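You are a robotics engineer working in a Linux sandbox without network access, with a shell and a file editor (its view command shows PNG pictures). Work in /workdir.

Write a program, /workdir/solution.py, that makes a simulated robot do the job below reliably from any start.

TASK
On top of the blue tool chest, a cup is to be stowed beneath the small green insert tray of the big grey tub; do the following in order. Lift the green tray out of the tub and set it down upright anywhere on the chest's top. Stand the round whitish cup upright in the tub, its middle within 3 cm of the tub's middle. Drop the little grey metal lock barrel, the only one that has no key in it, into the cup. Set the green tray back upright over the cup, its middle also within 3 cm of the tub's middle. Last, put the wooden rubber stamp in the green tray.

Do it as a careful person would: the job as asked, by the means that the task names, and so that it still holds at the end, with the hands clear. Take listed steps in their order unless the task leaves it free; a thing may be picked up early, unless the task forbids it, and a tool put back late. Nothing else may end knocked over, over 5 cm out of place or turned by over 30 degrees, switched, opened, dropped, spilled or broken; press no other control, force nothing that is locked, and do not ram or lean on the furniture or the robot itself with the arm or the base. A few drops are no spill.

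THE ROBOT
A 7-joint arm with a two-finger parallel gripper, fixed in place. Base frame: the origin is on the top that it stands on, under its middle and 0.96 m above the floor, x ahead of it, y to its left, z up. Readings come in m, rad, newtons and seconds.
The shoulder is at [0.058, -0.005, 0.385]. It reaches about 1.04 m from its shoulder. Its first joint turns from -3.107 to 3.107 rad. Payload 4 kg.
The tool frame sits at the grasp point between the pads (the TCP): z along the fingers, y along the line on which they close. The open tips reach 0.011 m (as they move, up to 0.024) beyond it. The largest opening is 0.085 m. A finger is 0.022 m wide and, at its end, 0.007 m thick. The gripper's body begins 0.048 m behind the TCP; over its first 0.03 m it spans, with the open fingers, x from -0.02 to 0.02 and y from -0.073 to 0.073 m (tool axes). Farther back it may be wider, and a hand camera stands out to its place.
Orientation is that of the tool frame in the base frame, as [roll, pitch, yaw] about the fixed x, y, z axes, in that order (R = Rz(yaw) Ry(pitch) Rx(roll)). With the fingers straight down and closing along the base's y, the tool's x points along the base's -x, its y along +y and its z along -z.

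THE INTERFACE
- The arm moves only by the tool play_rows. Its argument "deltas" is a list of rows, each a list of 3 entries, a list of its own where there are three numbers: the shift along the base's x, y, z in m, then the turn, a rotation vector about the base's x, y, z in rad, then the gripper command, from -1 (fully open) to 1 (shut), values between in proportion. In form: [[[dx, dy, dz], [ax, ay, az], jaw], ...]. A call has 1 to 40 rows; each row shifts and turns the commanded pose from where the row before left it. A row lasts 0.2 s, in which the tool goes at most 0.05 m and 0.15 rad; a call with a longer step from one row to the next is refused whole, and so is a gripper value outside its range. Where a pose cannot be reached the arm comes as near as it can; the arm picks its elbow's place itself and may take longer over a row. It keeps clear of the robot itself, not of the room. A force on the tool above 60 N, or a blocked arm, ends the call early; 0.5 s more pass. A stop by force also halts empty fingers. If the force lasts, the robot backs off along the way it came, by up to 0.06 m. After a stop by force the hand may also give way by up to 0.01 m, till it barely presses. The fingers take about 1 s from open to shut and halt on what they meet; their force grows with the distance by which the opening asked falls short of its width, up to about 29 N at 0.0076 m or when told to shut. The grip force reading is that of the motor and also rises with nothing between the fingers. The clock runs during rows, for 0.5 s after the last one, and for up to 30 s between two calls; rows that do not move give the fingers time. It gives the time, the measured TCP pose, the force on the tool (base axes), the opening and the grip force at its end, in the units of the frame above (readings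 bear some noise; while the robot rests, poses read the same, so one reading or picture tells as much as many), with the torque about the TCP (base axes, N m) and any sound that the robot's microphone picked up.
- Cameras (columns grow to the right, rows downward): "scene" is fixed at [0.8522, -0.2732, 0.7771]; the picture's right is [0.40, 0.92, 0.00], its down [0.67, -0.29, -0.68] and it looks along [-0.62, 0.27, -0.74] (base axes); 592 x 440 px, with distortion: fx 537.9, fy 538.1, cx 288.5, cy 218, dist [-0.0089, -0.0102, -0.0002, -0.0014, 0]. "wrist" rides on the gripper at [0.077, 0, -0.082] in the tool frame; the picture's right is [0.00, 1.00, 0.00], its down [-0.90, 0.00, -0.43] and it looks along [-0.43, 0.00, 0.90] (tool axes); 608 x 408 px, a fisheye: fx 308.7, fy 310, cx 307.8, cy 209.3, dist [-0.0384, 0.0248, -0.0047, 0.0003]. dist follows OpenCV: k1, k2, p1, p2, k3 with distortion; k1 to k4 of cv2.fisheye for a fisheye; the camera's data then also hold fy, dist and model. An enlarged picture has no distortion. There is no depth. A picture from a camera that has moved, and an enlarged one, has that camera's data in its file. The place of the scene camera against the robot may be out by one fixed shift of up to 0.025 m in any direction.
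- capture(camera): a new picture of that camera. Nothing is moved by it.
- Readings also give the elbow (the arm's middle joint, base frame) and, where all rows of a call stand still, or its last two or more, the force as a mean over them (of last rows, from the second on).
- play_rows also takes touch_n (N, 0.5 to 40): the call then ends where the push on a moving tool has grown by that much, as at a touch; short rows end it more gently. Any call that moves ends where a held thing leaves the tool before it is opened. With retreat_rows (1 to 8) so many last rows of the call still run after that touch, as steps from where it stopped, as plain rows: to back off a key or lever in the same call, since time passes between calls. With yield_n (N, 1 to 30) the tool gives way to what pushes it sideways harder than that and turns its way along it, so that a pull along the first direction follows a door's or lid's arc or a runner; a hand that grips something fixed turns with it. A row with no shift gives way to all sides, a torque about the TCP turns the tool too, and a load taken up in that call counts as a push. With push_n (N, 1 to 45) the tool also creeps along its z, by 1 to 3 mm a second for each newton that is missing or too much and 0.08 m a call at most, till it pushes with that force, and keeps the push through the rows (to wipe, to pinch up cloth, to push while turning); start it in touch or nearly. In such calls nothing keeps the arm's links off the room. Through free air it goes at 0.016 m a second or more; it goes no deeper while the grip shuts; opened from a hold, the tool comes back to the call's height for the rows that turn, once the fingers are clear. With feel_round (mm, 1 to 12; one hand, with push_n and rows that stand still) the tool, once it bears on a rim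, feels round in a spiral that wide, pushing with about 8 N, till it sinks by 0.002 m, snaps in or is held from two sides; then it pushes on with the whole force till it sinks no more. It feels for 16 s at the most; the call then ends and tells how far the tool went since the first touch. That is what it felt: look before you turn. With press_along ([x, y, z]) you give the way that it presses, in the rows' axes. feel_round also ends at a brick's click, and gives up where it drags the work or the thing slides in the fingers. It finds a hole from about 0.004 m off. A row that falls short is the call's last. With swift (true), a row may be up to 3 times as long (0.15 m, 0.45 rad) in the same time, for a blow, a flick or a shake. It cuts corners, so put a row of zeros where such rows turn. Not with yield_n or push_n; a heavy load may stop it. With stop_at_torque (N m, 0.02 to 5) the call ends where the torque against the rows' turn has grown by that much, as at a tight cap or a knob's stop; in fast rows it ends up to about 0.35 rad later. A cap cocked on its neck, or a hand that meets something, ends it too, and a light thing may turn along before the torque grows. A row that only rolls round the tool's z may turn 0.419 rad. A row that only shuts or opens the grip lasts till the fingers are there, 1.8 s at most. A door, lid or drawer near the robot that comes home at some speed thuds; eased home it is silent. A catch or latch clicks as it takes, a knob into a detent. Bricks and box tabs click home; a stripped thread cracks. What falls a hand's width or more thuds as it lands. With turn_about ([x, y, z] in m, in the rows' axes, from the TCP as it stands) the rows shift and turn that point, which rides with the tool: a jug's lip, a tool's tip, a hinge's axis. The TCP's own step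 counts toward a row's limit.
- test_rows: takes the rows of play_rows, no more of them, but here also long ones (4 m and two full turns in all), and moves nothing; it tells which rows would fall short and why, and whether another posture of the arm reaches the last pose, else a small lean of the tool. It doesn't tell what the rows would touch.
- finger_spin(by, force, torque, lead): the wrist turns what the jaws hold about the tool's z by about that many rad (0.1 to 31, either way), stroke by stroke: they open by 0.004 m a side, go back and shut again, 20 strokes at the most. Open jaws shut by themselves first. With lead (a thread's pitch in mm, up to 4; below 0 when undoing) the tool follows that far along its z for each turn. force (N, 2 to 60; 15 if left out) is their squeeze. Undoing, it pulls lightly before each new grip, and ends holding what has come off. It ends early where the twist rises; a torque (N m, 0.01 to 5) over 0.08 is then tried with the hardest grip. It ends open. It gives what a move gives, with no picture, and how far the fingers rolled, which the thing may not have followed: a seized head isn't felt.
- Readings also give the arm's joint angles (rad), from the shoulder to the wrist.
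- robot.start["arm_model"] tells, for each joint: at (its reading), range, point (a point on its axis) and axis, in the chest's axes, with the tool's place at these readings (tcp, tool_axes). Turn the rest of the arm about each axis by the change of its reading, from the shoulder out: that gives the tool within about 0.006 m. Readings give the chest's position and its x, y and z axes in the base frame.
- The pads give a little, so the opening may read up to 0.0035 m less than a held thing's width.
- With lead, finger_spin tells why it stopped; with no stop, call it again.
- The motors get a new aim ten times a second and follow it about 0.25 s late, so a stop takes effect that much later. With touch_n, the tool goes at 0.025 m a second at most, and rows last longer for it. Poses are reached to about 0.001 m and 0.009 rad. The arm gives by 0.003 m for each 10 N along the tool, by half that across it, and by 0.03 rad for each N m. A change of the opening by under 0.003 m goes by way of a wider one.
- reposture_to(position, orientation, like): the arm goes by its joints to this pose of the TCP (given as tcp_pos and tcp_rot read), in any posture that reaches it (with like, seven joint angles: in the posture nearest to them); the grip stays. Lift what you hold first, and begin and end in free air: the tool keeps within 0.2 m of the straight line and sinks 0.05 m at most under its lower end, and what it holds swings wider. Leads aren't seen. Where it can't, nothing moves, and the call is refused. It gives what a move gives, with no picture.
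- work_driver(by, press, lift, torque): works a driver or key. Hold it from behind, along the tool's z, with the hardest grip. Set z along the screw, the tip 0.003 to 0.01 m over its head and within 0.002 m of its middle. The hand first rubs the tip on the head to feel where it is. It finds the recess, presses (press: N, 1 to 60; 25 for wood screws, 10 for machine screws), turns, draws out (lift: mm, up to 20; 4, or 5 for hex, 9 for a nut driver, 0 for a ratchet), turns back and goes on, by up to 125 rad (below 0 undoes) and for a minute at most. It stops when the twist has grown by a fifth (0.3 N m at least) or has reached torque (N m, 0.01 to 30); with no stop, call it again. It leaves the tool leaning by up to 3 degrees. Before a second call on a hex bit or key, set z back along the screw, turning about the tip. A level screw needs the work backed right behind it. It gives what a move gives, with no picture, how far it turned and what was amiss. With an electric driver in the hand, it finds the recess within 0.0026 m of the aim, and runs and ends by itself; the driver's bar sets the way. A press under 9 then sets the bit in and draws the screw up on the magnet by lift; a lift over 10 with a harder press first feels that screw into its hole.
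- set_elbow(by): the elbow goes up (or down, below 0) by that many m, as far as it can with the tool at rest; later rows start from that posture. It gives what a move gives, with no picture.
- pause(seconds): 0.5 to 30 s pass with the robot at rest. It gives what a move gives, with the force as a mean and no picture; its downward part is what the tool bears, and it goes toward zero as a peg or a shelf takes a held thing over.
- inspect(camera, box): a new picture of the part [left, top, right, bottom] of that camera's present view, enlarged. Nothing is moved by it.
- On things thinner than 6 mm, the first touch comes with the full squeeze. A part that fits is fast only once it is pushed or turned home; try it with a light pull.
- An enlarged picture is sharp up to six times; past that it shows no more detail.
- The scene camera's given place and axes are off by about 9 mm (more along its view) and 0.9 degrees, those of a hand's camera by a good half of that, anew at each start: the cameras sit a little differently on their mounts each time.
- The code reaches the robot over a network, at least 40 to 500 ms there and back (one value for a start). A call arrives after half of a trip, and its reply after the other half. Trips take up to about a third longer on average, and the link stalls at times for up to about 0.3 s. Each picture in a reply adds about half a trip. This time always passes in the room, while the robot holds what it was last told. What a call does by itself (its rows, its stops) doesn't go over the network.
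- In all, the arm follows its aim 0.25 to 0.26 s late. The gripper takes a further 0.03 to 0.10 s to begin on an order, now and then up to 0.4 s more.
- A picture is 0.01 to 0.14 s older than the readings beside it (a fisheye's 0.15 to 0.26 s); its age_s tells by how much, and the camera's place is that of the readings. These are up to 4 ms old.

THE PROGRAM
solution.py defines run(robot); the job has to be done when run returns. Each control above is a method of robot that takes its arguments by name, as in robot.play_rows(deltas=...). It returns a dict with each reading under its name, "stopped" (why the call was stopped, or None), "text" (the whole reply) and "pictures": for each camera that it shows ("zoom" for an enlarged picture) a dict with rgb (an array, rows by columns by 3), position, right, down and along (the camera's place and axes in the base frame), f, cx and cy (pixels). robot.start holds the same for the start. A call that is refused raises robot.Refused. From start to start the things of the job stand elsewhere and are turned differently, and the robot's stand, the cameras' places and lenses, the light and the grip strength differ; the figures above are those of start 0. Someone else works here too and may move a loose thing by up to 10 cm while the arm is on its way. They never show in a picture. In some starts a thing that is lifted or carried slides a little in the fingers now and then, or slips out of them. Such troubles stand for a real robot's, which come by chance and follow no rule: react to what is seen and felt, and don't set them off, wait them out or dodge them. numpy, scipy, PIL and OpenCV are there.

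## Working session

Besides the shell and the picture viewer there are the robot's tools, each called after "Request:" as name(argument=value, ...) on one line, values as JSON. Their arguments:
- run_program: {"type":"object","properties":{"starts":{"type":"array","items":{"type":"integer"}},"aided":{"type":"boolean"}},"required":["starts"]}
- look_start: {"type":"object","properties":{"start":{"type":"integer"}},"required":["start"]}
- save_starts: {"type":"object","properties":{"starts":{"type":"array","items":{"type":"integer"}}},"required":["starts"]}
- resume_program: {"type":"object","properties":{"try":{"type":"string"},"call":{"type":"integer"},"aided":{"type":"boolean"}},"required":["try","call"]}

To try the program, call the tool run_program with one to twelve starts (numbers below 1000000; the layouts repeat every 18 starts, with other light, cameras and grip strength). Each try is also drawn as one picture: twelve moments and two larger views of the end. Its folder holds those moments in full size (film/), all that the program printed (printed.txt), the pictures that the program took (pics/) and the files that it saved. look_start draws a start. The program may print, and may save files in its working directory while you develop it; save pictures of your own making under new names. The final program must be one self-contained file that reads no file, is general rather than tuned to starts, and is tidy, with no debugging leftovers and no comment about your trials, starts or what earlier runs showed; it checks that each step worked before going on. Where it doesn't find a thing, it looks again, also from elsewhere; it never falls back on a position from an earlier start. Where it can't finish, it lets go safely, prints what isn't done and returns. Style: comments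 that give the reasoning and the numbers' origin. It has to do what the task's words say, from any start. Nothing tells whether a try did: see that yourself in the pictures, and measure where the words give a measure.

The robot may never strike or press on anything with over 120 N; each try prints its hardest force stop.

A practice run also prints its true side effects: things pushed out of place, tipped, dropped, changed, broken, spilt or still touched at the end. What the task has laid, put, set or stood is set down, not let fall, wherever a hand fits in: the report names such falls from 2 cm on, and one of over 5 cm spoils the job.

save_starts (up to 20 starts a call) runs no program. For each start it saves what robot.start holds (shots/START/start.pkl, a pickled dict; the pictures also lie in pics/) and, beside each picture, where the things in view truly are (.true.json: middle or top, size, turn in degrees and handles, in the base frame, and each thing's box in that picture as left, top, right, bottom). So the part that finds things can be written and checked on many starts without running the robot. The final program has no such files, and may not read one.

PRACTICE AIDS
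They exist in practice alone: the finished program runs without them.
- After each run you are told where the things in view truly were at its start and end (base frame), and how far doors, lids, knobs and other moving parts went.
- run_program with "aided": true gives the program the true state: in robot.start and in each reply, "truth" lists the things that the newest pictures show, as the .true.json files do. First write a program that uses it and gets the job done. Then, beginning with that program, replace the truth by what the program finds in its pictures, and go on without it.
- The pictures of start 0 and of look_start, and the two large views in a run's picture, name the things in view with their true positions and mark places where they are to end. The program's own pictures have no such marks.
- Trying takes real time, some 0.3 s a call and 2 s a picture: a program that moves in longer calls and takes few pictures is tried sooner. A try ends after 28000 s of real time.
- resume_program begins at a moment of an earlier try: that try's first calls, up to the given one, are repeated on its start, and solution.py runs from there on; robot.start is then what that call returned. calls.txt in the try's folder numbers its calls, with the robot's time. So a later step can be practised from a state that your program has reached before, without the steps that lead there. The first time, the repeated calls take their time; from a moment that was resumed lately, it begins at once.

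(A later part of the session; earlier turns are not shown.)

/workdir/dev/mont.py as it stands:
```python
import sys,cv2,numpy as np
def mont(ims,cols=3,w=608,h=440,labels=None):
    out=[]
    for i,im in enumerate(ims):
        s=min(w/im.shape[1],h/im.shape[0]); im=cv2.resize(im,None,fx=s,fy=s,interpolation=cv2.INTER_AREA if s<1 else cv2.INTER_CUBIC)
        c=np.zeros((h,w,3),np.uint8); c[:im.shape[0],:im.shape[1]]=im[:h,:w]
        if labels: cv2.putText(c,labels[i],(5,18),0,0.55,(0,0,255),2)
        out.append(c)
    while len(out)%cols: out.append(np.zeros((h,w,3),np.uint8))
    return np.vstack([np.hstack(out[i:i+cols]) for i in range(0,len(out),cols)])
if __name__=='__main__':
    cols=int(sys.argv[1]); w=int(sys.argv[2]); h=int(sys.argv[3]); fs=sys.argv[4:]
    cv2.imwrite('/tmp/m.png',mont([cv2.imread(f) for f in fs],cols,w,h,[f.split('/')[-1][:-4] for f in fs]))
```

Request:
run_program(starts=[68,69,70,71,72,73,74,75,76,77,78,79], aided=false)

```text
start 68: the program ran to its end; ended at 239 s after 83 calls; force stops 0; side effects: none; picture: runs/034_start68/film.png
truly, at the start (base frame, m): parts tray middle [0.395, 0.01, 0.022], turned 180.0 degrees; tool chest top top [0.23, -0.09, 0.0], turned 180.0 degrees; spare pot middle [0.48, -0.16, 0.03], turned 180.0 degrees; key tote top [0.395, 0.01, 0.004], turned -90.0 degrees; torn-seal barrel middle [0.267, -0.271, 0.006], turned 177.0 degrees; rubber stamp middle [0.521, -0.254, 0.039], turned -10.0 degrees; key tote middle [0.395, 0.01, 0.05], turned -90.0 degrees
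truly, at the end (base frame, m): parts tray middle [0.395, 0.011, 0.082], turned 180.0 degrees; tool chest top top [0.23, -0.09, 0.0], turned 180.0 degrees; spare pot middle [0.395, 0.01, 0.034], turned 170.0 degrees; rubber stamp middle [0.397, 0.009, 0.107], turned 30.0 degrees; key tote middle [0.395, 0.01, 0.05], turned -90.0 degrees; top tool chest drawer middle [0.23, 0.009, -0.088], slid to 0.0 (shut 0.0, open 0.375)
truly, parts that move: top tool chest drawer slides from 0 (shut) to 375 (open) mm: 0 at the start, 0 to 0 on the way, 0 at the end; second tool chest drawer slides from 0 (shut) to 375 (open) mm: 0 at the start, 0 to 0 on the way, 0 at the end; third tool chest drawer slides from 0 (shut) to 375 (open) mm: 0 at the start, 0 to 0 on the way, 0 at the end; grease pump slides from 0 (shut) to 22 (open) mm: -0 at the start, -0 to -0 on the way, -0 at the end; fourth tool chest drawer slides from 0 (shut) to 375 (open) mm: 0 at the start, 0 to 0 on the way, 0 at the end
Step: set the tray down on the chest.
Step: stand the cup in the tub.
Step: drop the barrel into the cup.
Step: set the tray over the cup.
Step: put the stamp in the tray.
Done: the cup with the barrel is under the tray, and the stamp is in the tray.

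start 69: the program ran to its end; ended at 297 s after 97 calls; force stops 0; side effects: none; picture: runs/034_start69/film.png
truly, at the start (base frame, m): parts tray middle [0.395, 0.01, 0.022], turned 180.0 degrees; tool chest top top [0.23, -0.09, 0.0], turned 180.0 degrees; spare pot middle [0.493, -0.173, 0.03], turned 126.0 degrees; key tote top [0.395, 0.01, 0.004], turned -90.0 degrees; torn-seal barrel middle [0.267, -0.271, 0.006], turned 177.0 degrees; rubber stamp middle [0.527, -0.277, 0.039], turned 109.0 degrees; key tote middle [0.395, 0.01, 0.05], turned -90.0 degrees
truly, at the end (base frame, m): parts tray middle [0.396, 0.007, 0.082], turned 180.0 degrees; tool chest top top [0.23, -0.09, 0.0], turned 180.0 degrees; spare pot middle [0.395, 0.009, 0.034], turned 102.0 degrees; rubber stamp middle [0.396, 0.003, 0.107], turned 143.0 degrees; key tote middle [0.395, 0.01, 0.05], turned -90.0 degrees
truly, parts that move: top tool chest drawer slides from 0 (shut) to 375 (open) mm: 0 at the start, 0 to 0 on the way, 0 at the end; grease pump slides from 0 (shut) to 22 (open) mm: -0 at the start, -0 to -0 on the way, -0 at the end
Step: set the tray down on the chest.
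That did not work: it is no longer where it was seen.
Step: set the tray down on the chest.
Step: stand the cup in the tub.
Step: drop the barrel into the cup.
Step: set the tray over the cup.
Step: put the stamp in the tray.
Done: the cup with the barrel is under the tray, and the stamp is in the tray.

start 70: the program ran to its end; ended at 244 s after 84 calls; force stops 0; side effects: none; picture: runs/034_start70/film.png
truly, at the start (base frame, m): parts tray middle [0.395, 0.06, 0.022], turned 180.0 degrees; tool chest top top [0.23, -0.04, 0.0], turned 180.0 degrees; spare pot middle [0.489, -0.117, 0.03], turned 72.0 degrees; key tote top [0.395, 0.06, 0.004], turned -90.0 degrees; torn-seal barrel middle [0.267, -0.221, 0.006], turned 177.0 degrees; rubber stamp middle [0.523, -0.23, 0.039], turned 90.0 degrees
truly, at the end (base frame, m): parts tray middle [0.392, 0.058, 0.082], turned -180.0 degrees; tool chest top top [0.23, -0.04, 0.0], turned 180.0 degrees; spare pot middle [0.394, 0.057, 0.034], turned 149.0 degrees; rubber stamp middle [0.39, 0.056, 0.107], turned 115.0 degrees; key tote middle [0.395, 0.06, 0.05], turned -90.0 degrees; top tool chest drawer middle [0.23, 0.059, -0.088], slid to 0.0 (shut 0.0, open 0.375)
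truly, parts that move: top tool chest drawer slides from 0 (shut) to 375 (open) mm: 0 at the start, 0 to 0 on the way, 0 at the end; second tool chest drawer slides from 0 (shut) to 375 (open) mm: 0 at the start, 0 to 0 on the way, 0 at the end; third tool chest drawer slides from 0 (shut) to 375 (open) mm: 0 at the start, 0 to 0 on the way, 0 at the end; grease pump slides from 0 (shut) to 22 (open) mm: -0 at the start, -0 to -0 on the way, -0 at the end
Step: set the tray down on the chest.
Step: stand the cup in the tub.
Step: drop the barrel into the cup.
Step: set the tray over the cup.
Step: put the stamp in the tray.
Done: the cup with the barrel is under the tray, and the stamp is in the tray.

start 71: the program ran to its end; ended at 225 s after 84 calls; force stops 0; side effects: none; picture: runs/034_start71/film.png
truly, at the start (base frame, m): parts tray middle [0.395, 0.06, 0.022], turned 180.0 degrees; tool chest top top [0.23, -0.04, 0.0], turned 180.0 degrees; spare pot middle [0.521, -0.116, 0.03], turned -1.0 degrees; key tote top [0.395, 0.06, 0.004], turned -90.0 degrees; torn-seal barrel middle [0.267, -0.221, 0.006], turned 177.0 degrees; rubber stamp middle [0.456, -0.231, 0.039], turned -31.0 degrees
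truly, at the end (base frame, m): parts tray middle [0.392, 0.059, 0.082], turned -180.0 degrees; tool chest top top [0.23, -0.04, 0.0], turned 180.0 degrees; spare pot middle [0.395, 0.058, 0.034], turned 54.0 degrees; rubber stamp middle [0.395, 0.057, 0.107], turned 0.0 degrees; key tote middle [0.395, 0.06, 0.05], turned -90.0 degrees; top tool chest drawer middle [0.23, 0.059, -0.088], slid to 0.0 (shut 0.0, open 0.375)
truly, parts that move: top tool chest drawer slides from 0 (shut) to 375 (open) mm: 0 at the start, 0 to 0 on the way, 0 at the end; second tool chest drawer slides from 0 (shut) to 375 (open) mm: 0 at the start, 0 to 0 on the way, 0 at the end; third tool chest drawer slides from 0 (shut) to 375 (open) mm: 0 at the start, 0 to 0 on the way, 0 at the end; grease pump slides from 0 (shut) to 22 (open) mm: -0 at the start, -0 to -0 on the way, -0 at the end
Step: set the tray down on the chest.
Step: stand the cup in the tub.
Step: drop the barrel into the cup.
Step: set the tray over the cup.
Step: put the stamp in the tray.
Done: the cup with the barrel is under the tray, and the stamp is in the tray.

start 72: the program ran to its end; ended at 302 s after 102 calls; force stops 0; side effects: none; picture: runs/034_start72/film.png
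truly, at the start (base frame, m): parts tray middle [0.395, 0.06, 0.022], turned 180.0 degrees; tool chest top top [0.23, -0.04, 0.0], turned 180.0 degrees; spare pot middle [0.48, -0.11, 0.03], turned 180.0 degrees; key tote top [0.395, 0.06, 0.004], turned -90.0 degrees; torn-seal barrel middle [0.267, -0.221, 0.006], turned 177.0 degrees; rubber stamp middle [0.527, -0.197, 0.039], turned -163.0 degrees; key tote middle [0.395, 0.06, 0.05], turned -90.0 degrees
truly, at the end (base frame, m): parts tray middle [0.396, 0.058, 0.082], turned -180.0 degrees; tool chest top top [0.23, -0.04, 0.0], turned 180.0 degrees; spare pot middle [0.397, 0.061, 0.034], turned -122.0 degrees; rubber stamp middle [0.398, 0.06, 0.107], turned -122.0 degrees; key tote middle [0.395, 0.06, 0.05], turned -90.0 degrees; top tool chest drawer middle [0.23, 0.059, -0.088], slid to 0.0 (shut 0.0, open 0.375)
truly, parts that move: top tool chest drawer slides from 0 (shut) to 375 (open) mm: 0 at the start, 0 to 0 on the way, 0 at the end; grease pump slides from 0 (shut) to 22 (open) mm: -0 at the start, -0 to -0 on the way, -0 at the end
Step: set the tray down on the chest.
That did not work: it slipped from the fingers.
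Step: set the tray down on the chest.
Step: stand the cup in the tub.
Step: drop the barrel into the cup.
Step: set the tray over the cup.
Step: put the stamp in the tray.
Done: the cup with the barrel is under the tray, and the stamp is in the tray.

start 73: the program ran to its end; ended at 276 s after 87 calls; force stops 0; side effects: none; picture: runs/034_start73/film.png
truly, at the start (base frame, m): parts tray middle [0.395, 0.06, 0.022], turned 180.0 degrees; tool chest top top [0.23, -0.04, 0.0], turned 180.0 degrees; spare pot middle [0.48, -0.11, 0.03], turned 180.0 degrees; key tote top [0.395, 0.06, 0.004], turned -90.0 degrees; torn-seal barrel middle [0.267, -0.221, 0.006], turned 177.0 degrees; rubber stamp middle [0.465, -0.201, 0.039], turned 73.0 degrees
truly, at the end (base frame, m): parts tray middle [0.395, 0.056, 0.082], turned -179.0 degrees; tool chest top top [0.23, -0.04, 0.0], turned 180.0 degrees; spare pot middle [0.395, 0.058, 0.034], turned -149.0 degrees; rubber stamp middle [0.394, 0.055, 0.107], turned 121.0 degrees; key tote middle [0.395, 0.06, 0.05], turned -90.0 degrees; top tool chest drawer middle [0.23, 0.059, -0.088], slid to 0.0 (shut 0.0, open 0.375)
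truly, parts that move: top tool chest drawer slides from 0 (shut) to 375 (open) mm: 0 at the start, 0 to 0 on the way, 0 at the end; second tool chest drawer slides from 0 (shut) to 375 (open) mm: 0 at the start, 0 to 0 on the way, 0 at the end; third tool chest drawer slides from 0 (shut) to 375 (open) mm: 0 at the start, 0 to 0 on the way, 0 at the end; grease pump slides from 0 (shut) to 22 (open) mm: -0 at the start, -0 to -0 on the way, -0 at the end
Step: set the tray down on the chest.
Step: stand the cup in the tub.
Step: drop the barrel into the cup.
Step: set the tray over the cup.
Step: put the stamp in the tray.
Done: the cup with the barrel is under the tray, and the stamp is in the tray.

start 74: the program ran to its end; ended at 252 s after 87 calls; force stops 0; side effects: none; picture: runs/034_start74/film.png
truly, at the start (base frame, m): parts tray middle [0.395, 0.06, 0.022], turned 180.0 degrees; tool chest top top [0.23, -0.04, 0.0], turned 180.0 degrees; spare pot middle [0.48, -0.11, 0.03], turned 180.0 degrees; key tote top [0.395, 0.06, 0.004], turned -90.0 degrees; torn-seal barrel middle [0.267, -0.221, 0.006], turned 177.0 degrees; rubber stamp middle [0.522, -0.207, 0.039], turned -106.0 degrees
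truly, at the end (base frame, m): parts tray middle [0.393, 0.059, 0.082], turned -180.0 degrees; tool chest top top [0.23, -0.04, 0.0], turned 180.0 degrees; spare pot middle [0.393, 0.059, 0.034], turned -116.0 degrees; rubber stamp middle [0.394, 0.057, 0.107], turned -65.0 degrees; key tote middle [0.395, 0.06, 0.05], turned -90.0 degrees; top tool chest drawer middle [0.23, 0.059, -0.088], slid to 0.0 (shut 0.0, open 0.375)
truly, parts that move: top tool chest drawer slides from 0 (shut) to 375 (open) mm: 0 at the start, 0 to 0 on the way, 0 at the end; grease pump slides from 0 (shut) to 22 (open) mm: -0 at the start, -0 to -0 on the way, -0 at the end
Step: set the tray down on the chest.
Step: stand the cup in the tub.
Step: drop the barrel into the cup.
Step: set the tray over the cup.
Step: put the stamp in the tray.
Done: the cup with the barrel is under the tray, and the stamp is in the tray.

start 75: the program ran to its end; ended at 265 s after 84 calls; force stops 0; side effects: none; picture: runs/034_start75/film.png
truly, at the start (base frame, m): parts tray middle [0.395, 0.01, 0.022], turned 180.0 degrees; tool chest top top [0.23, -0.09, 0.0], turned 180.0 degrees; spare pot middle [0.48, -0.16, 0.03], turned 180.0 degrees; key tote top [0.395, 0.01, 0.004], turned -90.0 degrees; torn-seal barrel middle [0.267, -0.271, 0.006], turned 177.0 degrees; rubber stamp middle [0.469, -0.283, 0.039], turned 153.0 degrees
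truly, at the end (base frame, m): parts tray middle [0.392, 0.007, 0.082], turned -180.0 degrees; tool chest top top [0.23, -0.09, 0.0], turned 180.0 degrees; spare pot middle [0.392, 0.009, 0.034], turned -173.0 degrees; rubber stamp middle [0.392, 0.006, 0.107], turned 180.0 degrees; key tote middle [0.395, 0.01, 0.05], turned -90.0 degrees
truly, parts that move: top tool chest drawer slides from 0 (shut) to 375 (open) mm: 0 at the start, 0 to 0 on the way, 0 at the end; grease pump slides from 0 (shut) to 22 (open) mm: -0 at the start, -0 to -0 on the way, -0 at the end
Step: set the tray down on the chest.
Step: stand the cup in the tub.
Step: drop the barrel into the cup.
Step: set the tray over the cup.
Step: put the stamp in the tray.
Done: the cup with the barrel is under the tray, and the stamp is in the tray.

start 76: the program ran to its end; ended at 230 s after 84 calls; force stops 0; side effects: none; picture: runs/034_start76/film.png
truly, at the start (base frame, m): parts tray middle [0.395, 0.06, 0.022], turned 180.0 degrees; tool chest top top [0.23, -0.04, 0.0], turned 180.0 degrees; spare pot middle [0.48, -0.11, 0.03], turned 180.0 degrees; torn-seal barrel middle [0.267, -0.221, 0.006], turned 177.0 degrees; rubber stamp middle [0.471, -0.216, 0.039], turned -161.0 degrees
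truly, at the end (base frame, m): parts tray middle [0.4, 0.061, 0.082], turned 180.0 degrees; tool chest top top [0.23, -0.04, 0.0], turned 180.0 degrees; spare pot middle [0.398, 0.061, 0.034], turned -151.0 degrees; rubber stamp middle [0.398, 0.058, 0.107], turned -120.0 degrees; key tote middle [0.395, 0.06, 0.05], turned -90.0 degrees
truly, parts that move: top tool chest drawer slides from 0 (shut) to 375 (open) mm: 0 at the start, 0 to 0 on the way, 0 at the end; grease pump slides from 0 (shut) to 22 (open) mm: -0 at the start, -0 to -0 on the way, -0 at the end
Step: set the tray down on the chest.
Step: stand the cup in the tub.
Step: drop the barrel into the cup.
Step: set the tray over the cup.
Step: put the stamp in the tray.
Done: the cup with the barrel is under the tray, and the stamp is in the tray.

start 77: the program ran to its end; ended at 239 s after 83 calls; force stops 0; side effects: none; picture: runs/034_start77/film.png
truly, at the start (base frame, m): parts tray middle [0.395, 0.06, 0.022], turned 180.0 degrees; tool chest top top [0.23, -0.04, 0.0], turned 180.0 degrees; spare pot middle [0.52, -0.118, 0.03], turned -10.0 degrees; key tote top [0.395, 0.06, 0.004], turned -90.0 degrees; torn-seal barrel middle [0.267, -0.221, 0.006], turned 177.0 degrees; rubber stamp middle [0.522, -0.198, 0.039], turned 8.0 degrees; key tote middle [0.395, 0.06, 0.05], turned -90.0 degrees
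truly, at the end (base frame, m): parts tray middle [0.392, 0.058, 0.082], turned 180.0 degrees; tool chest top top [0.23, -0.04, 0.0], turned 180.0 degrees; spare pot middle [0.394, 0.058, 0.034], turned 10.0 degrees; rubber stamp middle [0.392, 0.06, 0.107], turned 30.0 degrees; key tote middle [0.395, 0.06, 0.05], turned -90.0 degrees; top tool chest drawer middle [0.23, 0.059, -0.088], slid to 0.0 (shut 0.0, open 0.375)
truly, parts that move: top tool chest drawer slides from 0 (shut) to 375 (open) mm: 0 at the start, 0 to 0 on the way, 0 at the end; second tool chest drawer slides from 0 (shut) to 375 (open) mm: 0 at the start, 0 to 0 on the way, 0 at the end; third tool chest drawer slides from 0 (shut) to 375 (open) mm: 0 at the start, 0 to 0 on the way, 0 at the end; grease pump slides from 0 (shut) to 22 (open) mm: -0 at the start, -0 to -0 on the way, -0 at the end
Step: set the tray down on the chest.
Step: stand the cup in the tub.
Step: drop the barrel into the cup.
Step: set the tray over the cup.
Step: put the stamp in the tray.
Done: the cup with the barrel is under the tray, and the stamp is in the tray.

start 78: the program ran to its end; ended at 231 s after 83 calls; force stops 0; side effects: none; picture: runs/034_start78/film.png
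truly, at the start (base frame, m): parts tray middle [0.395, 0.11, 0.022], turned 180.0 degrees; tool chest top top [0.23, 0.01, 0.0], turned 180.0 degrees; spare pot middle [0.48, -0.06, 0.03], turned 180.0 degrees; key tote top [0.395, 0.11, 0.004], turned -90.0 degrees; torn-seal barrel middle [0.267, -0.171, 0.006], turned 177.0 degrees; rubber stamp middle [0.465, -0.174, 0.039], turned 128.0 degrees; key tote middle [0.395, 0.11, 0.05], turned -90.0 degrees
truly, at the end (base frame, m): parts tray middle [0.398, 0.106, 0.082], turned -180.0 degrees; tool chest top top [0.23, 0.01, 0.0], turned 180.0 degrees; spare pot middle [0.396, 0.108, 0.034], turned -112.0 degrees; rubber stamp middle [0.398, 0.107, 0.107], turned 180.0 degrees; key tote middle [0.395, 0.11, 0.05], turned -90.0 degrees
truly, parts that move: top tool chest drawer slides from 0 (shut) to 375 (open) mm: 0 at the start, 0 to 0 on the way, 0 at the end; grease pump slides from 0 (shut) to 22 (open) mm: -0 at the start, -0 to -0 on the way, -0 at the end
Step: set the tray down on the chest.
Step: stand the cup in the tub.
Step: drop the barrel into the cup.
Step: set the tray over the cup.
Step: put the stamp in the tray.
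Done: the cup with the barrel is under the tray, and the stamp is in the tray.

start 79: the program ran to its end; ended at 225 s after 83 calls; force stops 0; side effects: none; picture: runs/034_start79/film.png
truly, at the start (base frame, m): parts tray middle [0.395, 0.06, 0.022], turned 180.0 degrees; tool chest top top [0.23, -0.04, 0.0], turned 180.0 degrees; spare pot middle [0.48, -0.11, 0.03], turned 180.0 degrees; key tote top [0.395, 0.06, 0.004], turned -90.0 degrees; torn-seal barrel middle [0.267, -0.221, 0.006], turned 177.0 degrees; rubber stamp middle [0.513, -0.202, 0.039], turned 59.0 degrees; key tote middle [0.395, 0.06, 0.05], turned -90.0 degrees
truly, at the end (base frame, m): parts tray middle [0.399, 0.06, 0.082], turned -180.0 degrees; tool chest top top [0.23, -0.04, 0.0], turned 180.0 degrees; spare pot middle [0.397, 0.06, 0.034], turned -94.0 degrees; rubber stamp middle [0.397, 0.062, 0.107], turned 95.0 degrees; key tote middle [0.395, 0.06, 0.05], turned -90.0 degrees
truly, parts that move: top tool chest drawer slides from 0 (shut) to 375 (open) mm: 0 at the start, 0 to 0 on the way, 0 at the end; grease pump slides from 0 (shut) to 22 (open) mm: -0 at the start, -0 to -0 on the way, -0 at the end
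Step: set the tray down on the chest.
Step: stand the cup in the tub.
Step: drop the barrel into the cup.
Step: set the tray over the cup.
Step: put the stamp in the tray.
Done: the cup with the barrel is under the tray, and the stamp is in the tray.
```

```bash
cd /workdir && export OMP_NUM_THREADS=1 && grep -n "hook\|pickle\|open(" solution.py; python3 dev/cups.py 034; grep -n -i "left the tool\|thud\|heard" runs/034_*/calls.txt | cut -c1-220 | head; head -c 600 runs/034_start72/calls.txt
```

```text
473:    A guess that is out by more than the rim's width (8 mm) can hook the fit on a wrong edge.
1 8.7 s play_rows
2 11.2 s play_rows
3 11.5 s capture
4 15.9 s play_rows
5 16.2 s capture
6 22.0 s play_rows
7 22.3 s capture
8 28.7 s play_rows
9 29.1 s capture
10 33.7 s test_rows
11 37.6 s play_rows
12 37.9 s capture
13 43.1 s play_rows
14 43.4 s capture
15 47.1 s play_rows
16 50.0 s play_rows
17 54.4 s play_rows
18 58.1 s play_rows
19 60.0 s play_rows
20 68.0 s play_rows
21 68.4 s capture
22 74.7 s play_rows
23 75.1 s capture
24 80.4 s play_rows
25 80.7 s capture
26 84.7 s play_rows
27 85.0 s capture
28 87.6 s test_rows
29 92.6 s play_rows
30 92.9 s capture
31 98.5 s play_rows
32 98.9 s ca
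```

View /tmp/m.png

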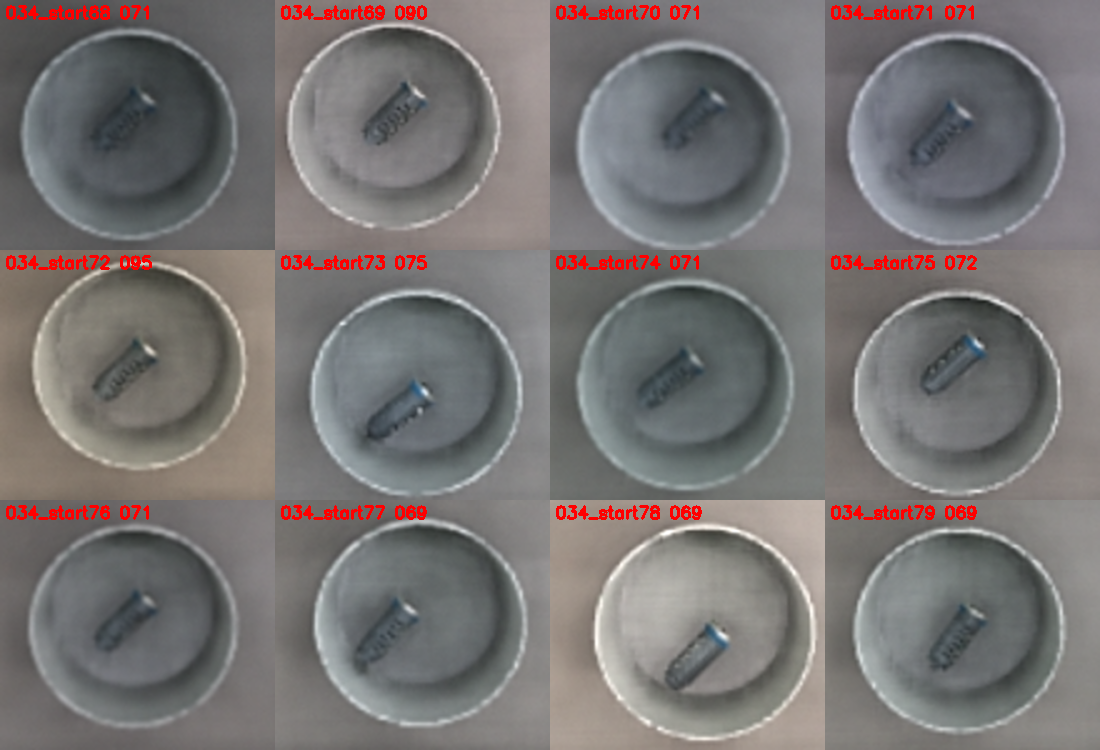

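View /workdir/runs/034_start72/film.png

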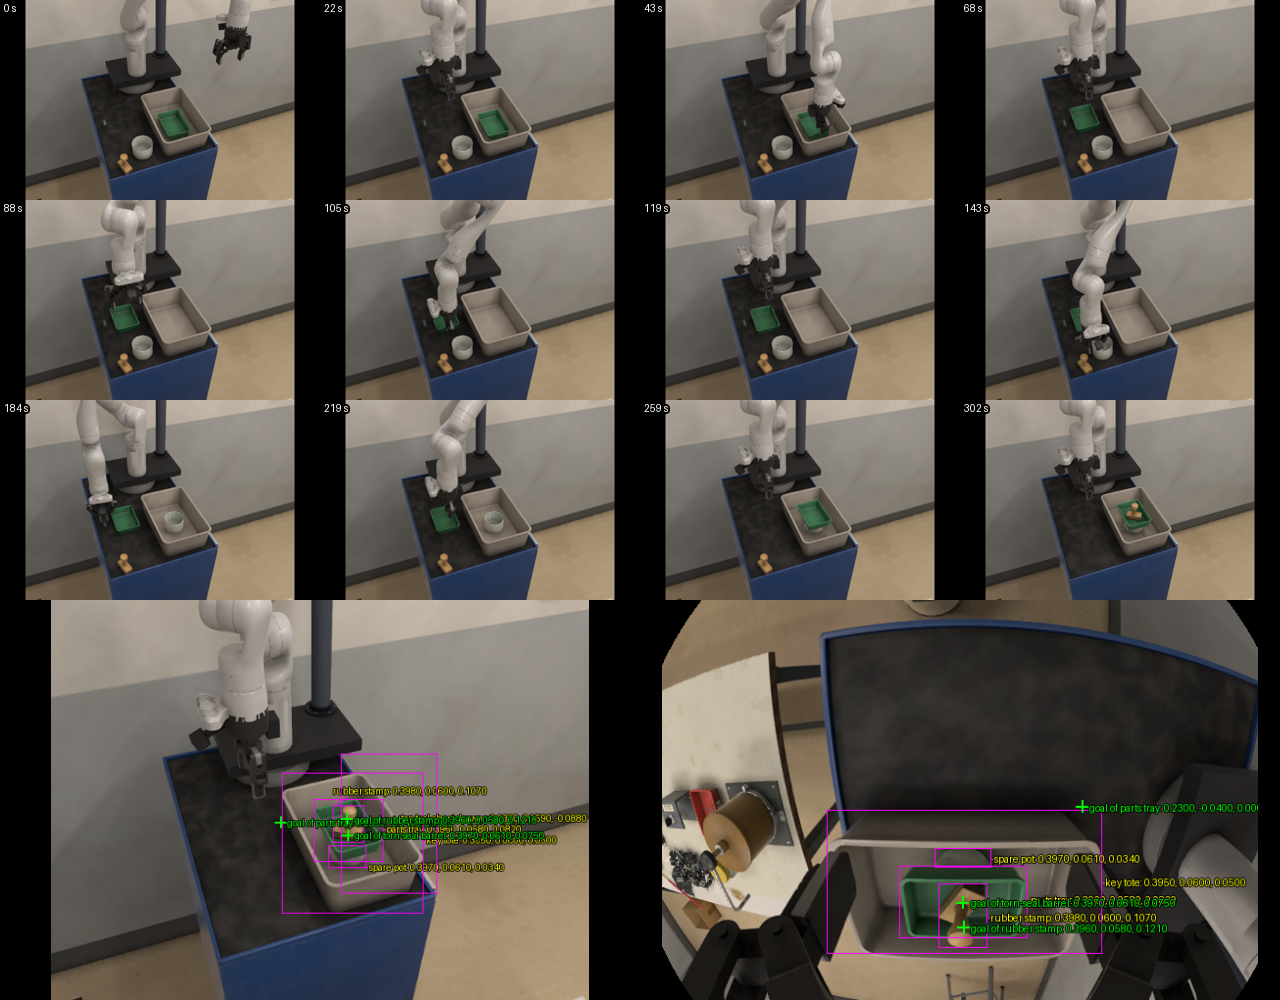

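Request:
run_program(starts=[80,81,82,83,84,85], aided=false)

```text
start 80: the program ran to its end; ended at 232 s after 86 calls; force stops 0; side effects: none; picture: runs/035_start80/film.png
truly, at the start (base frame, m): parts tray middle [0.395, 0.01, 0.022], turned 180.0 degrees; tool chest top top [0.23, -0.09, 0.0], turned 180.0 degrees; spare pot middle [0.48, -0.16, 0.03], turned 180.0 degrees; key tote top [0.395, 0.01, 0.004], turned -90.0 degrees; torn-seal barrel middle [0.267, -0.271, 0.006], turned 177.0 degrees; rubber stamp middle [0.53, -0.26, 0.039], turned -60.0 degrees; key tote middle [0.395, 0.01, 0.05], turned -90.0 degrees
truly, at the end (base frame, m): parts tray middle [0.391, 0.008, 0.082], turned -180.0 degrees; tool chest top top [0.23, -0.09, 0.0], turned 180.0 degrees; spare pot middle [0.393, 0.007, 0.034], turned -166.0 degrees; rubber stamp middle [0.393, 0.005, 0.107], turned -30.0 degrees; key tote middle [0.395, 0.01, 0.05], turned -90.0 degrees
truly, parts that move: top tool chest drawer slides from 0 (shut) to 375 (open) mm: 0 at the start, 0 to 0 on the way, 0 at the end; grease pump slides from 0 (shut) to 22 (open) mm: -0 at the start, -0 to -0 on the way, -0 at the end
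Step: set the tray down on the chest.
Step: stand the cup in the tub.
Step: drop the barrel into the cup.
Step: set the tray over the cup.
Step: put the stamp in the tray.
Done: the cup with the barrel is under the tray, and the stamp is in the tray.

start 81: the program ran to its end; ended at 229 s after 83 calls; force stops 0; side effects: none; picture: runs/035_start81/film.png
truly, at the start (base frame, m): parts tray middle [0.395, 0.06, 0.022], turned 180.0 degrees; tool chest top top [0.23, -0.04, 0.0], turned 180.0 degrees; spare pot middle [0.48, -0.11, 0.03], turned 180.0 degrees; key tote top [0.395, 0.06, 0.004], turned -90.0 degrees; torn-seal barrel middle [0.267, -0.221, 0.006], turned 177.0 degrees; rubber stamp middle [0.476, -0.198, 0.039], turned 102.0 degrees; key tote middle [0.395, 0.06, 0.05], turned -90.0 degrees
truly, at the end (base frame, m): parts tray middle [0.397, 0.056, 0.082], turned -180.0 degrees; tool chest top top [0.23, -0.04, 0.0], turned 180.0 degrees; spare pot middle [0.396, 0.057, 0.034], turned -163.0 degrees; rubber stamp middle [0.395, 0.055, 0.107], turned 150.0 degrees; key tote middle [0.395, 0.06, 0.05], turned -90.0 degrees
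truly, parts that move: top tool chest drawer slides from 0 (shut) to 375 (open) mm: 0 at the start, 0 to 0 on the way, 0 at the end; grease pump slides from 0 (shut) to 22 (open) mm: -0 at the start, -0 to -0 on the way, -0 at the end
Step: set the tray down on the chest.
Step: stand the cup in the tub.
Step: drop the barrel into the cup.
Step: set the tray over the cup.
Step: put the stamp in the tray.
Done: the cup with the barrel is under the tray, and the stamp is in the tray.

start 82: the program ran to its end; ended at 235 s after 86 calls; force stops 0; side effects: none; picture: runs/035_start82/film.png
truly, at the start (base frame, m): parts tray middle [0.395, 0.01, 0.022], turned 180.0 degrees; tool chest top top [0.23, -0.09, 0.0], turned 180.0 degrees; spare pot middle [0.492, -0.159, 0.03], turned 97.0 degrees; key tote top [0.395, 0.01, 0.004], turned -90.0 degrees; torn-seal barrel middle [0.267, -0.271, 0.006], turned 177.0 degrees; rubber stamp middle [0.5, -0.26, 0.039], turned 180.0 degrees; key tote middle [0.395, 0.01, 0.05], turned -90.0 degrees
truly, at the end (base frame, m): parts tray middle [0.395, 0.009, 0.082], turned -180.0 degrees; tool chest top top [0.23, -0.09, 0.0], turned 180.0 degrees; spare pot middle [0.394, 0.008, 0.034], turned 94.0 degrees; rubber stamp middle [0.392, 0.006, 0.107], turned -149.0 degrees; key tote middle [0.395, 0.01, 0.05], turned -90.0 degrees
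truly, parts that move: top tool chest drawer slides from 0 (shut) to 375 (open) mm: 0 at the start, 0 to 0 on the way, 0 at the end; grease pump slides from 0 (shut) to 22 (open) mm: -0 at the start, -0 to -0 on the way, -0 at the end
Step: set the tray down on the chest.
Step: stand the cup in the tub.
Step: drop the barrel into the cup.
Step: set the tray over the cup.
Step: put the stamp in the tray.
Done: the cup with the barrel is under the tray, and the stamp is in the tray.

start 83: the program ran to its end; ended at 225 s after 83 calls; force stops 0; side effects: none; picture: runs/035_start83/film.png
truly, at the start (base frame, m): parts tray middle [0.395, 0.11, 0.022], turned 180.0 degrees; tool chest top top [0.23, 0.01, 0.0], turned 180.0 degrees; spare pot middle [0.507, -0.058, 0.03], turned 32.0 degrees; key tote top [0.395, 0.11, 0.004], turned -90.0 degrees; torn-seal barrel middle [0.267, -0.171, 0.006], turned 177.0 degrees; rubber stamp middle [0.481, -0.17, 0.039], turned 57.0 degrees; key tote middle [0.395, 0.11, 0.05], turned -90.0 degrees
truly, at the end (base frame, m): parts tray middle [0.396, 0.108, 0.082], turned 180.0 degrees; tool chest top top [0.23, 0.01, 0.0], turned 180.0 degrees; spare pot middle [0.395, 0.109, 0.034], turned 68.0 degrees; rubber stamp middle [0.395, 0.109, 0.107], turned 91.0 degrees; key tote middle [0.395, 0.11, 0.05], turned -90.0 degrees; top tool chest drawer middle [0.23, 0.109, -0.088], slid to 0.0 (shut 0.0, open 0.375)
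truly, parts that move: top tool chest drawer slides from 0 (shut) to 375 (open) mm: 0 at the start, 0 to 0 on the way, 0 at the end; grease pump slides from 0 (shut) to 22 (open) mm: -0 at the start, -0 to -0 on the way, -0 at the end
Step: set the tray down on the chest.
Step: stand the cup in the tub.
Step: drop the barrel into the cup.
Step: set the tray over the cup.
Step: put the stamp in the tray.
Done: the cup with the barrel is under the tray, and the stamp is in the tray.

start 84: the program ran to its end; ended at 257 s after 84 calls; force stops 0; side effects: none; picture: runs/035_start84/film.png
truly, at the start (base frame, m): parts tray middle [0.395, 0.06, 0.022], turned 180.0 degrees; tool chest top top [0.23, -0.04, 0.0], turned 180.0 degrees; spare pot middle [0.52, -0.124, 0.03], turned 95.0 degrees; key tote top [0.395, 0.06, 0.004], turned -90.0 degrees; torn-seal barrel middle [0.267, -0.221, 0.006], turned 177.0 degrees; rubber stamp middle [0.428, -0.229, 0.039], turned -4.0 degrees
truly, at the end (base frame, m): parts tray middle [0.395, 0.057, 0.082], turned 180.0 degrees; tool chest top top [0.23, -0.04, 0.0], turned 180.0 degrees; spare pot middle [0.395, 0.058, 0.034], turned 165.0 degrees; rubber stamp middle [0.394, 0.057, 0.107], turned 31.0 degrees; key tote middle [0.395, 0.06, 0.05], turned -90.0 degrees; top tool chest drawer middle [0.23, 0.059, -0.088], slid to 0.0 (shut 0.0, open 0.375)
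truly, parts that move: top tool chest drawer slides from 0 (shut) to 375 (open) mm: 0 at the start, 0 to 0 on the way, 0 at the end; second tool chest drawer slides from 0 (shut) to 375 (open) mm: 0 at the start, 0 to 0 on the way, 0 at the end; grease pump slides from 0 (shut) to 22 (open) mm: -0 at the start, -0 to -0 on the way, -0 at the end
Step: set the tray down on the chest.
Step: stand the cup in the tub.
Step: drop the barrel into the cup.
Step: set the tray over the cup.
Step: put the stamp in the tray.
Done: the cup with the barrel is under the tray, and the stamp is in the tray.

start 85: the program ran to its end; ended at 239 s after 83 calls; force stops 0; side effects: none; picture: runs/035_start85/film.png
truly, at the start (base frame, m): parts tray middle [0.395, 0.06, 0.022], turned 180.0 degrees; tool chest top top [0.23, -0.04, 0.0], turned 180.0 degrees; spare pot middle [0.5, -0.108, 0.03], turned 117.0 degrees; key tote top [0.395, 0.06, 0.004], turned -90.0 degrees; torn-seal barrel middle [0.267, -0.221, 0.006], turned 177.0 degrees; rubber stamp middle [0.42, -0.239, 0.039], turned 0.0 degrees; key tote middle [0.395, 0.06, 0.05], turned -90.0 degrees
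truly, at the end (base frame, m): parts tray middle [0.397, 0.059, 0.082], turned -180.0 degrees; tool chest top top [0.23, -0.04, 0.0], turned 180.0 degrees; spare pot middle [0.396, 0.06, 0.034], turned -180.0 degrees; rubber stamp middle [0.396, 0.057, 0.107], turned 30.0 degrees; key tote middle [0.395, 0.06, 0.05], turned -90.0 degrees
truly, parts that move: top tool chest drawer slides from 0 (shut) to 375 (open) mm: 0 at the start, 0 to 0 on the way, 0 at the end; grease pump slides from 0 (shut) to 22 (open) mm: -0 at the start, -0 to -0 on the way, -0 at the end
Step: set the tray down on the chest.
Step: stand the cup in the tub.
Step: drop the barrel into the cup.
Step: set the tray over the cup.
Step: put the stamp in the tray.
Done: the cup with the barrel is under the tray, and the stamp is in the tray.
```

```bash
cd /workdir && export OMP_NUM_THREADS=1 && python3 dev/cups.py 035; md5sum solution.py; grep -h -c "did not work" runs/03[45]_*/printed.txt | tr '\n' ' '
```

```text
7dd94c4265dc463ad77a432df55b1f96  solution.py
0 1 0 0 1 0 0 0 0 0 0 0 0 0 0 0 0 0 
```

View /tmp/m.png

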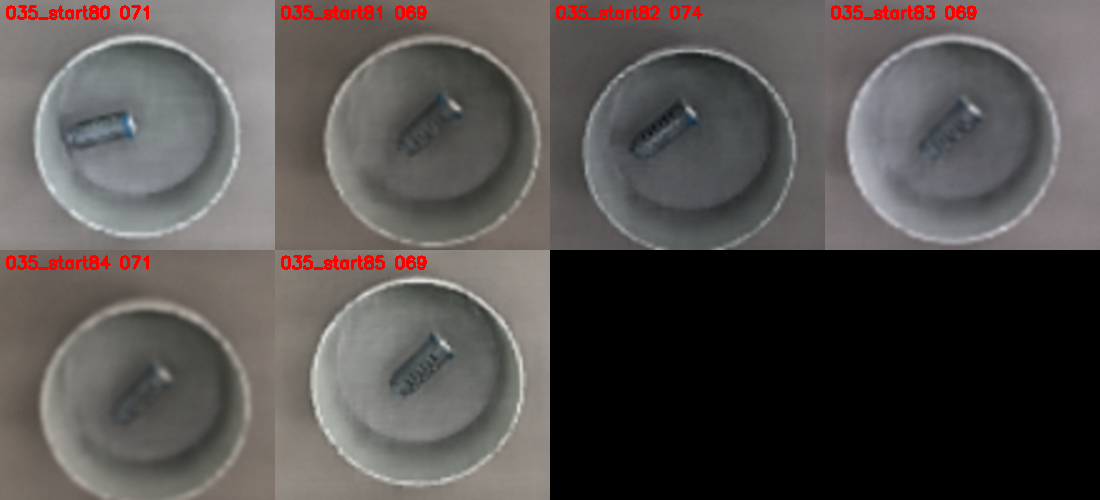

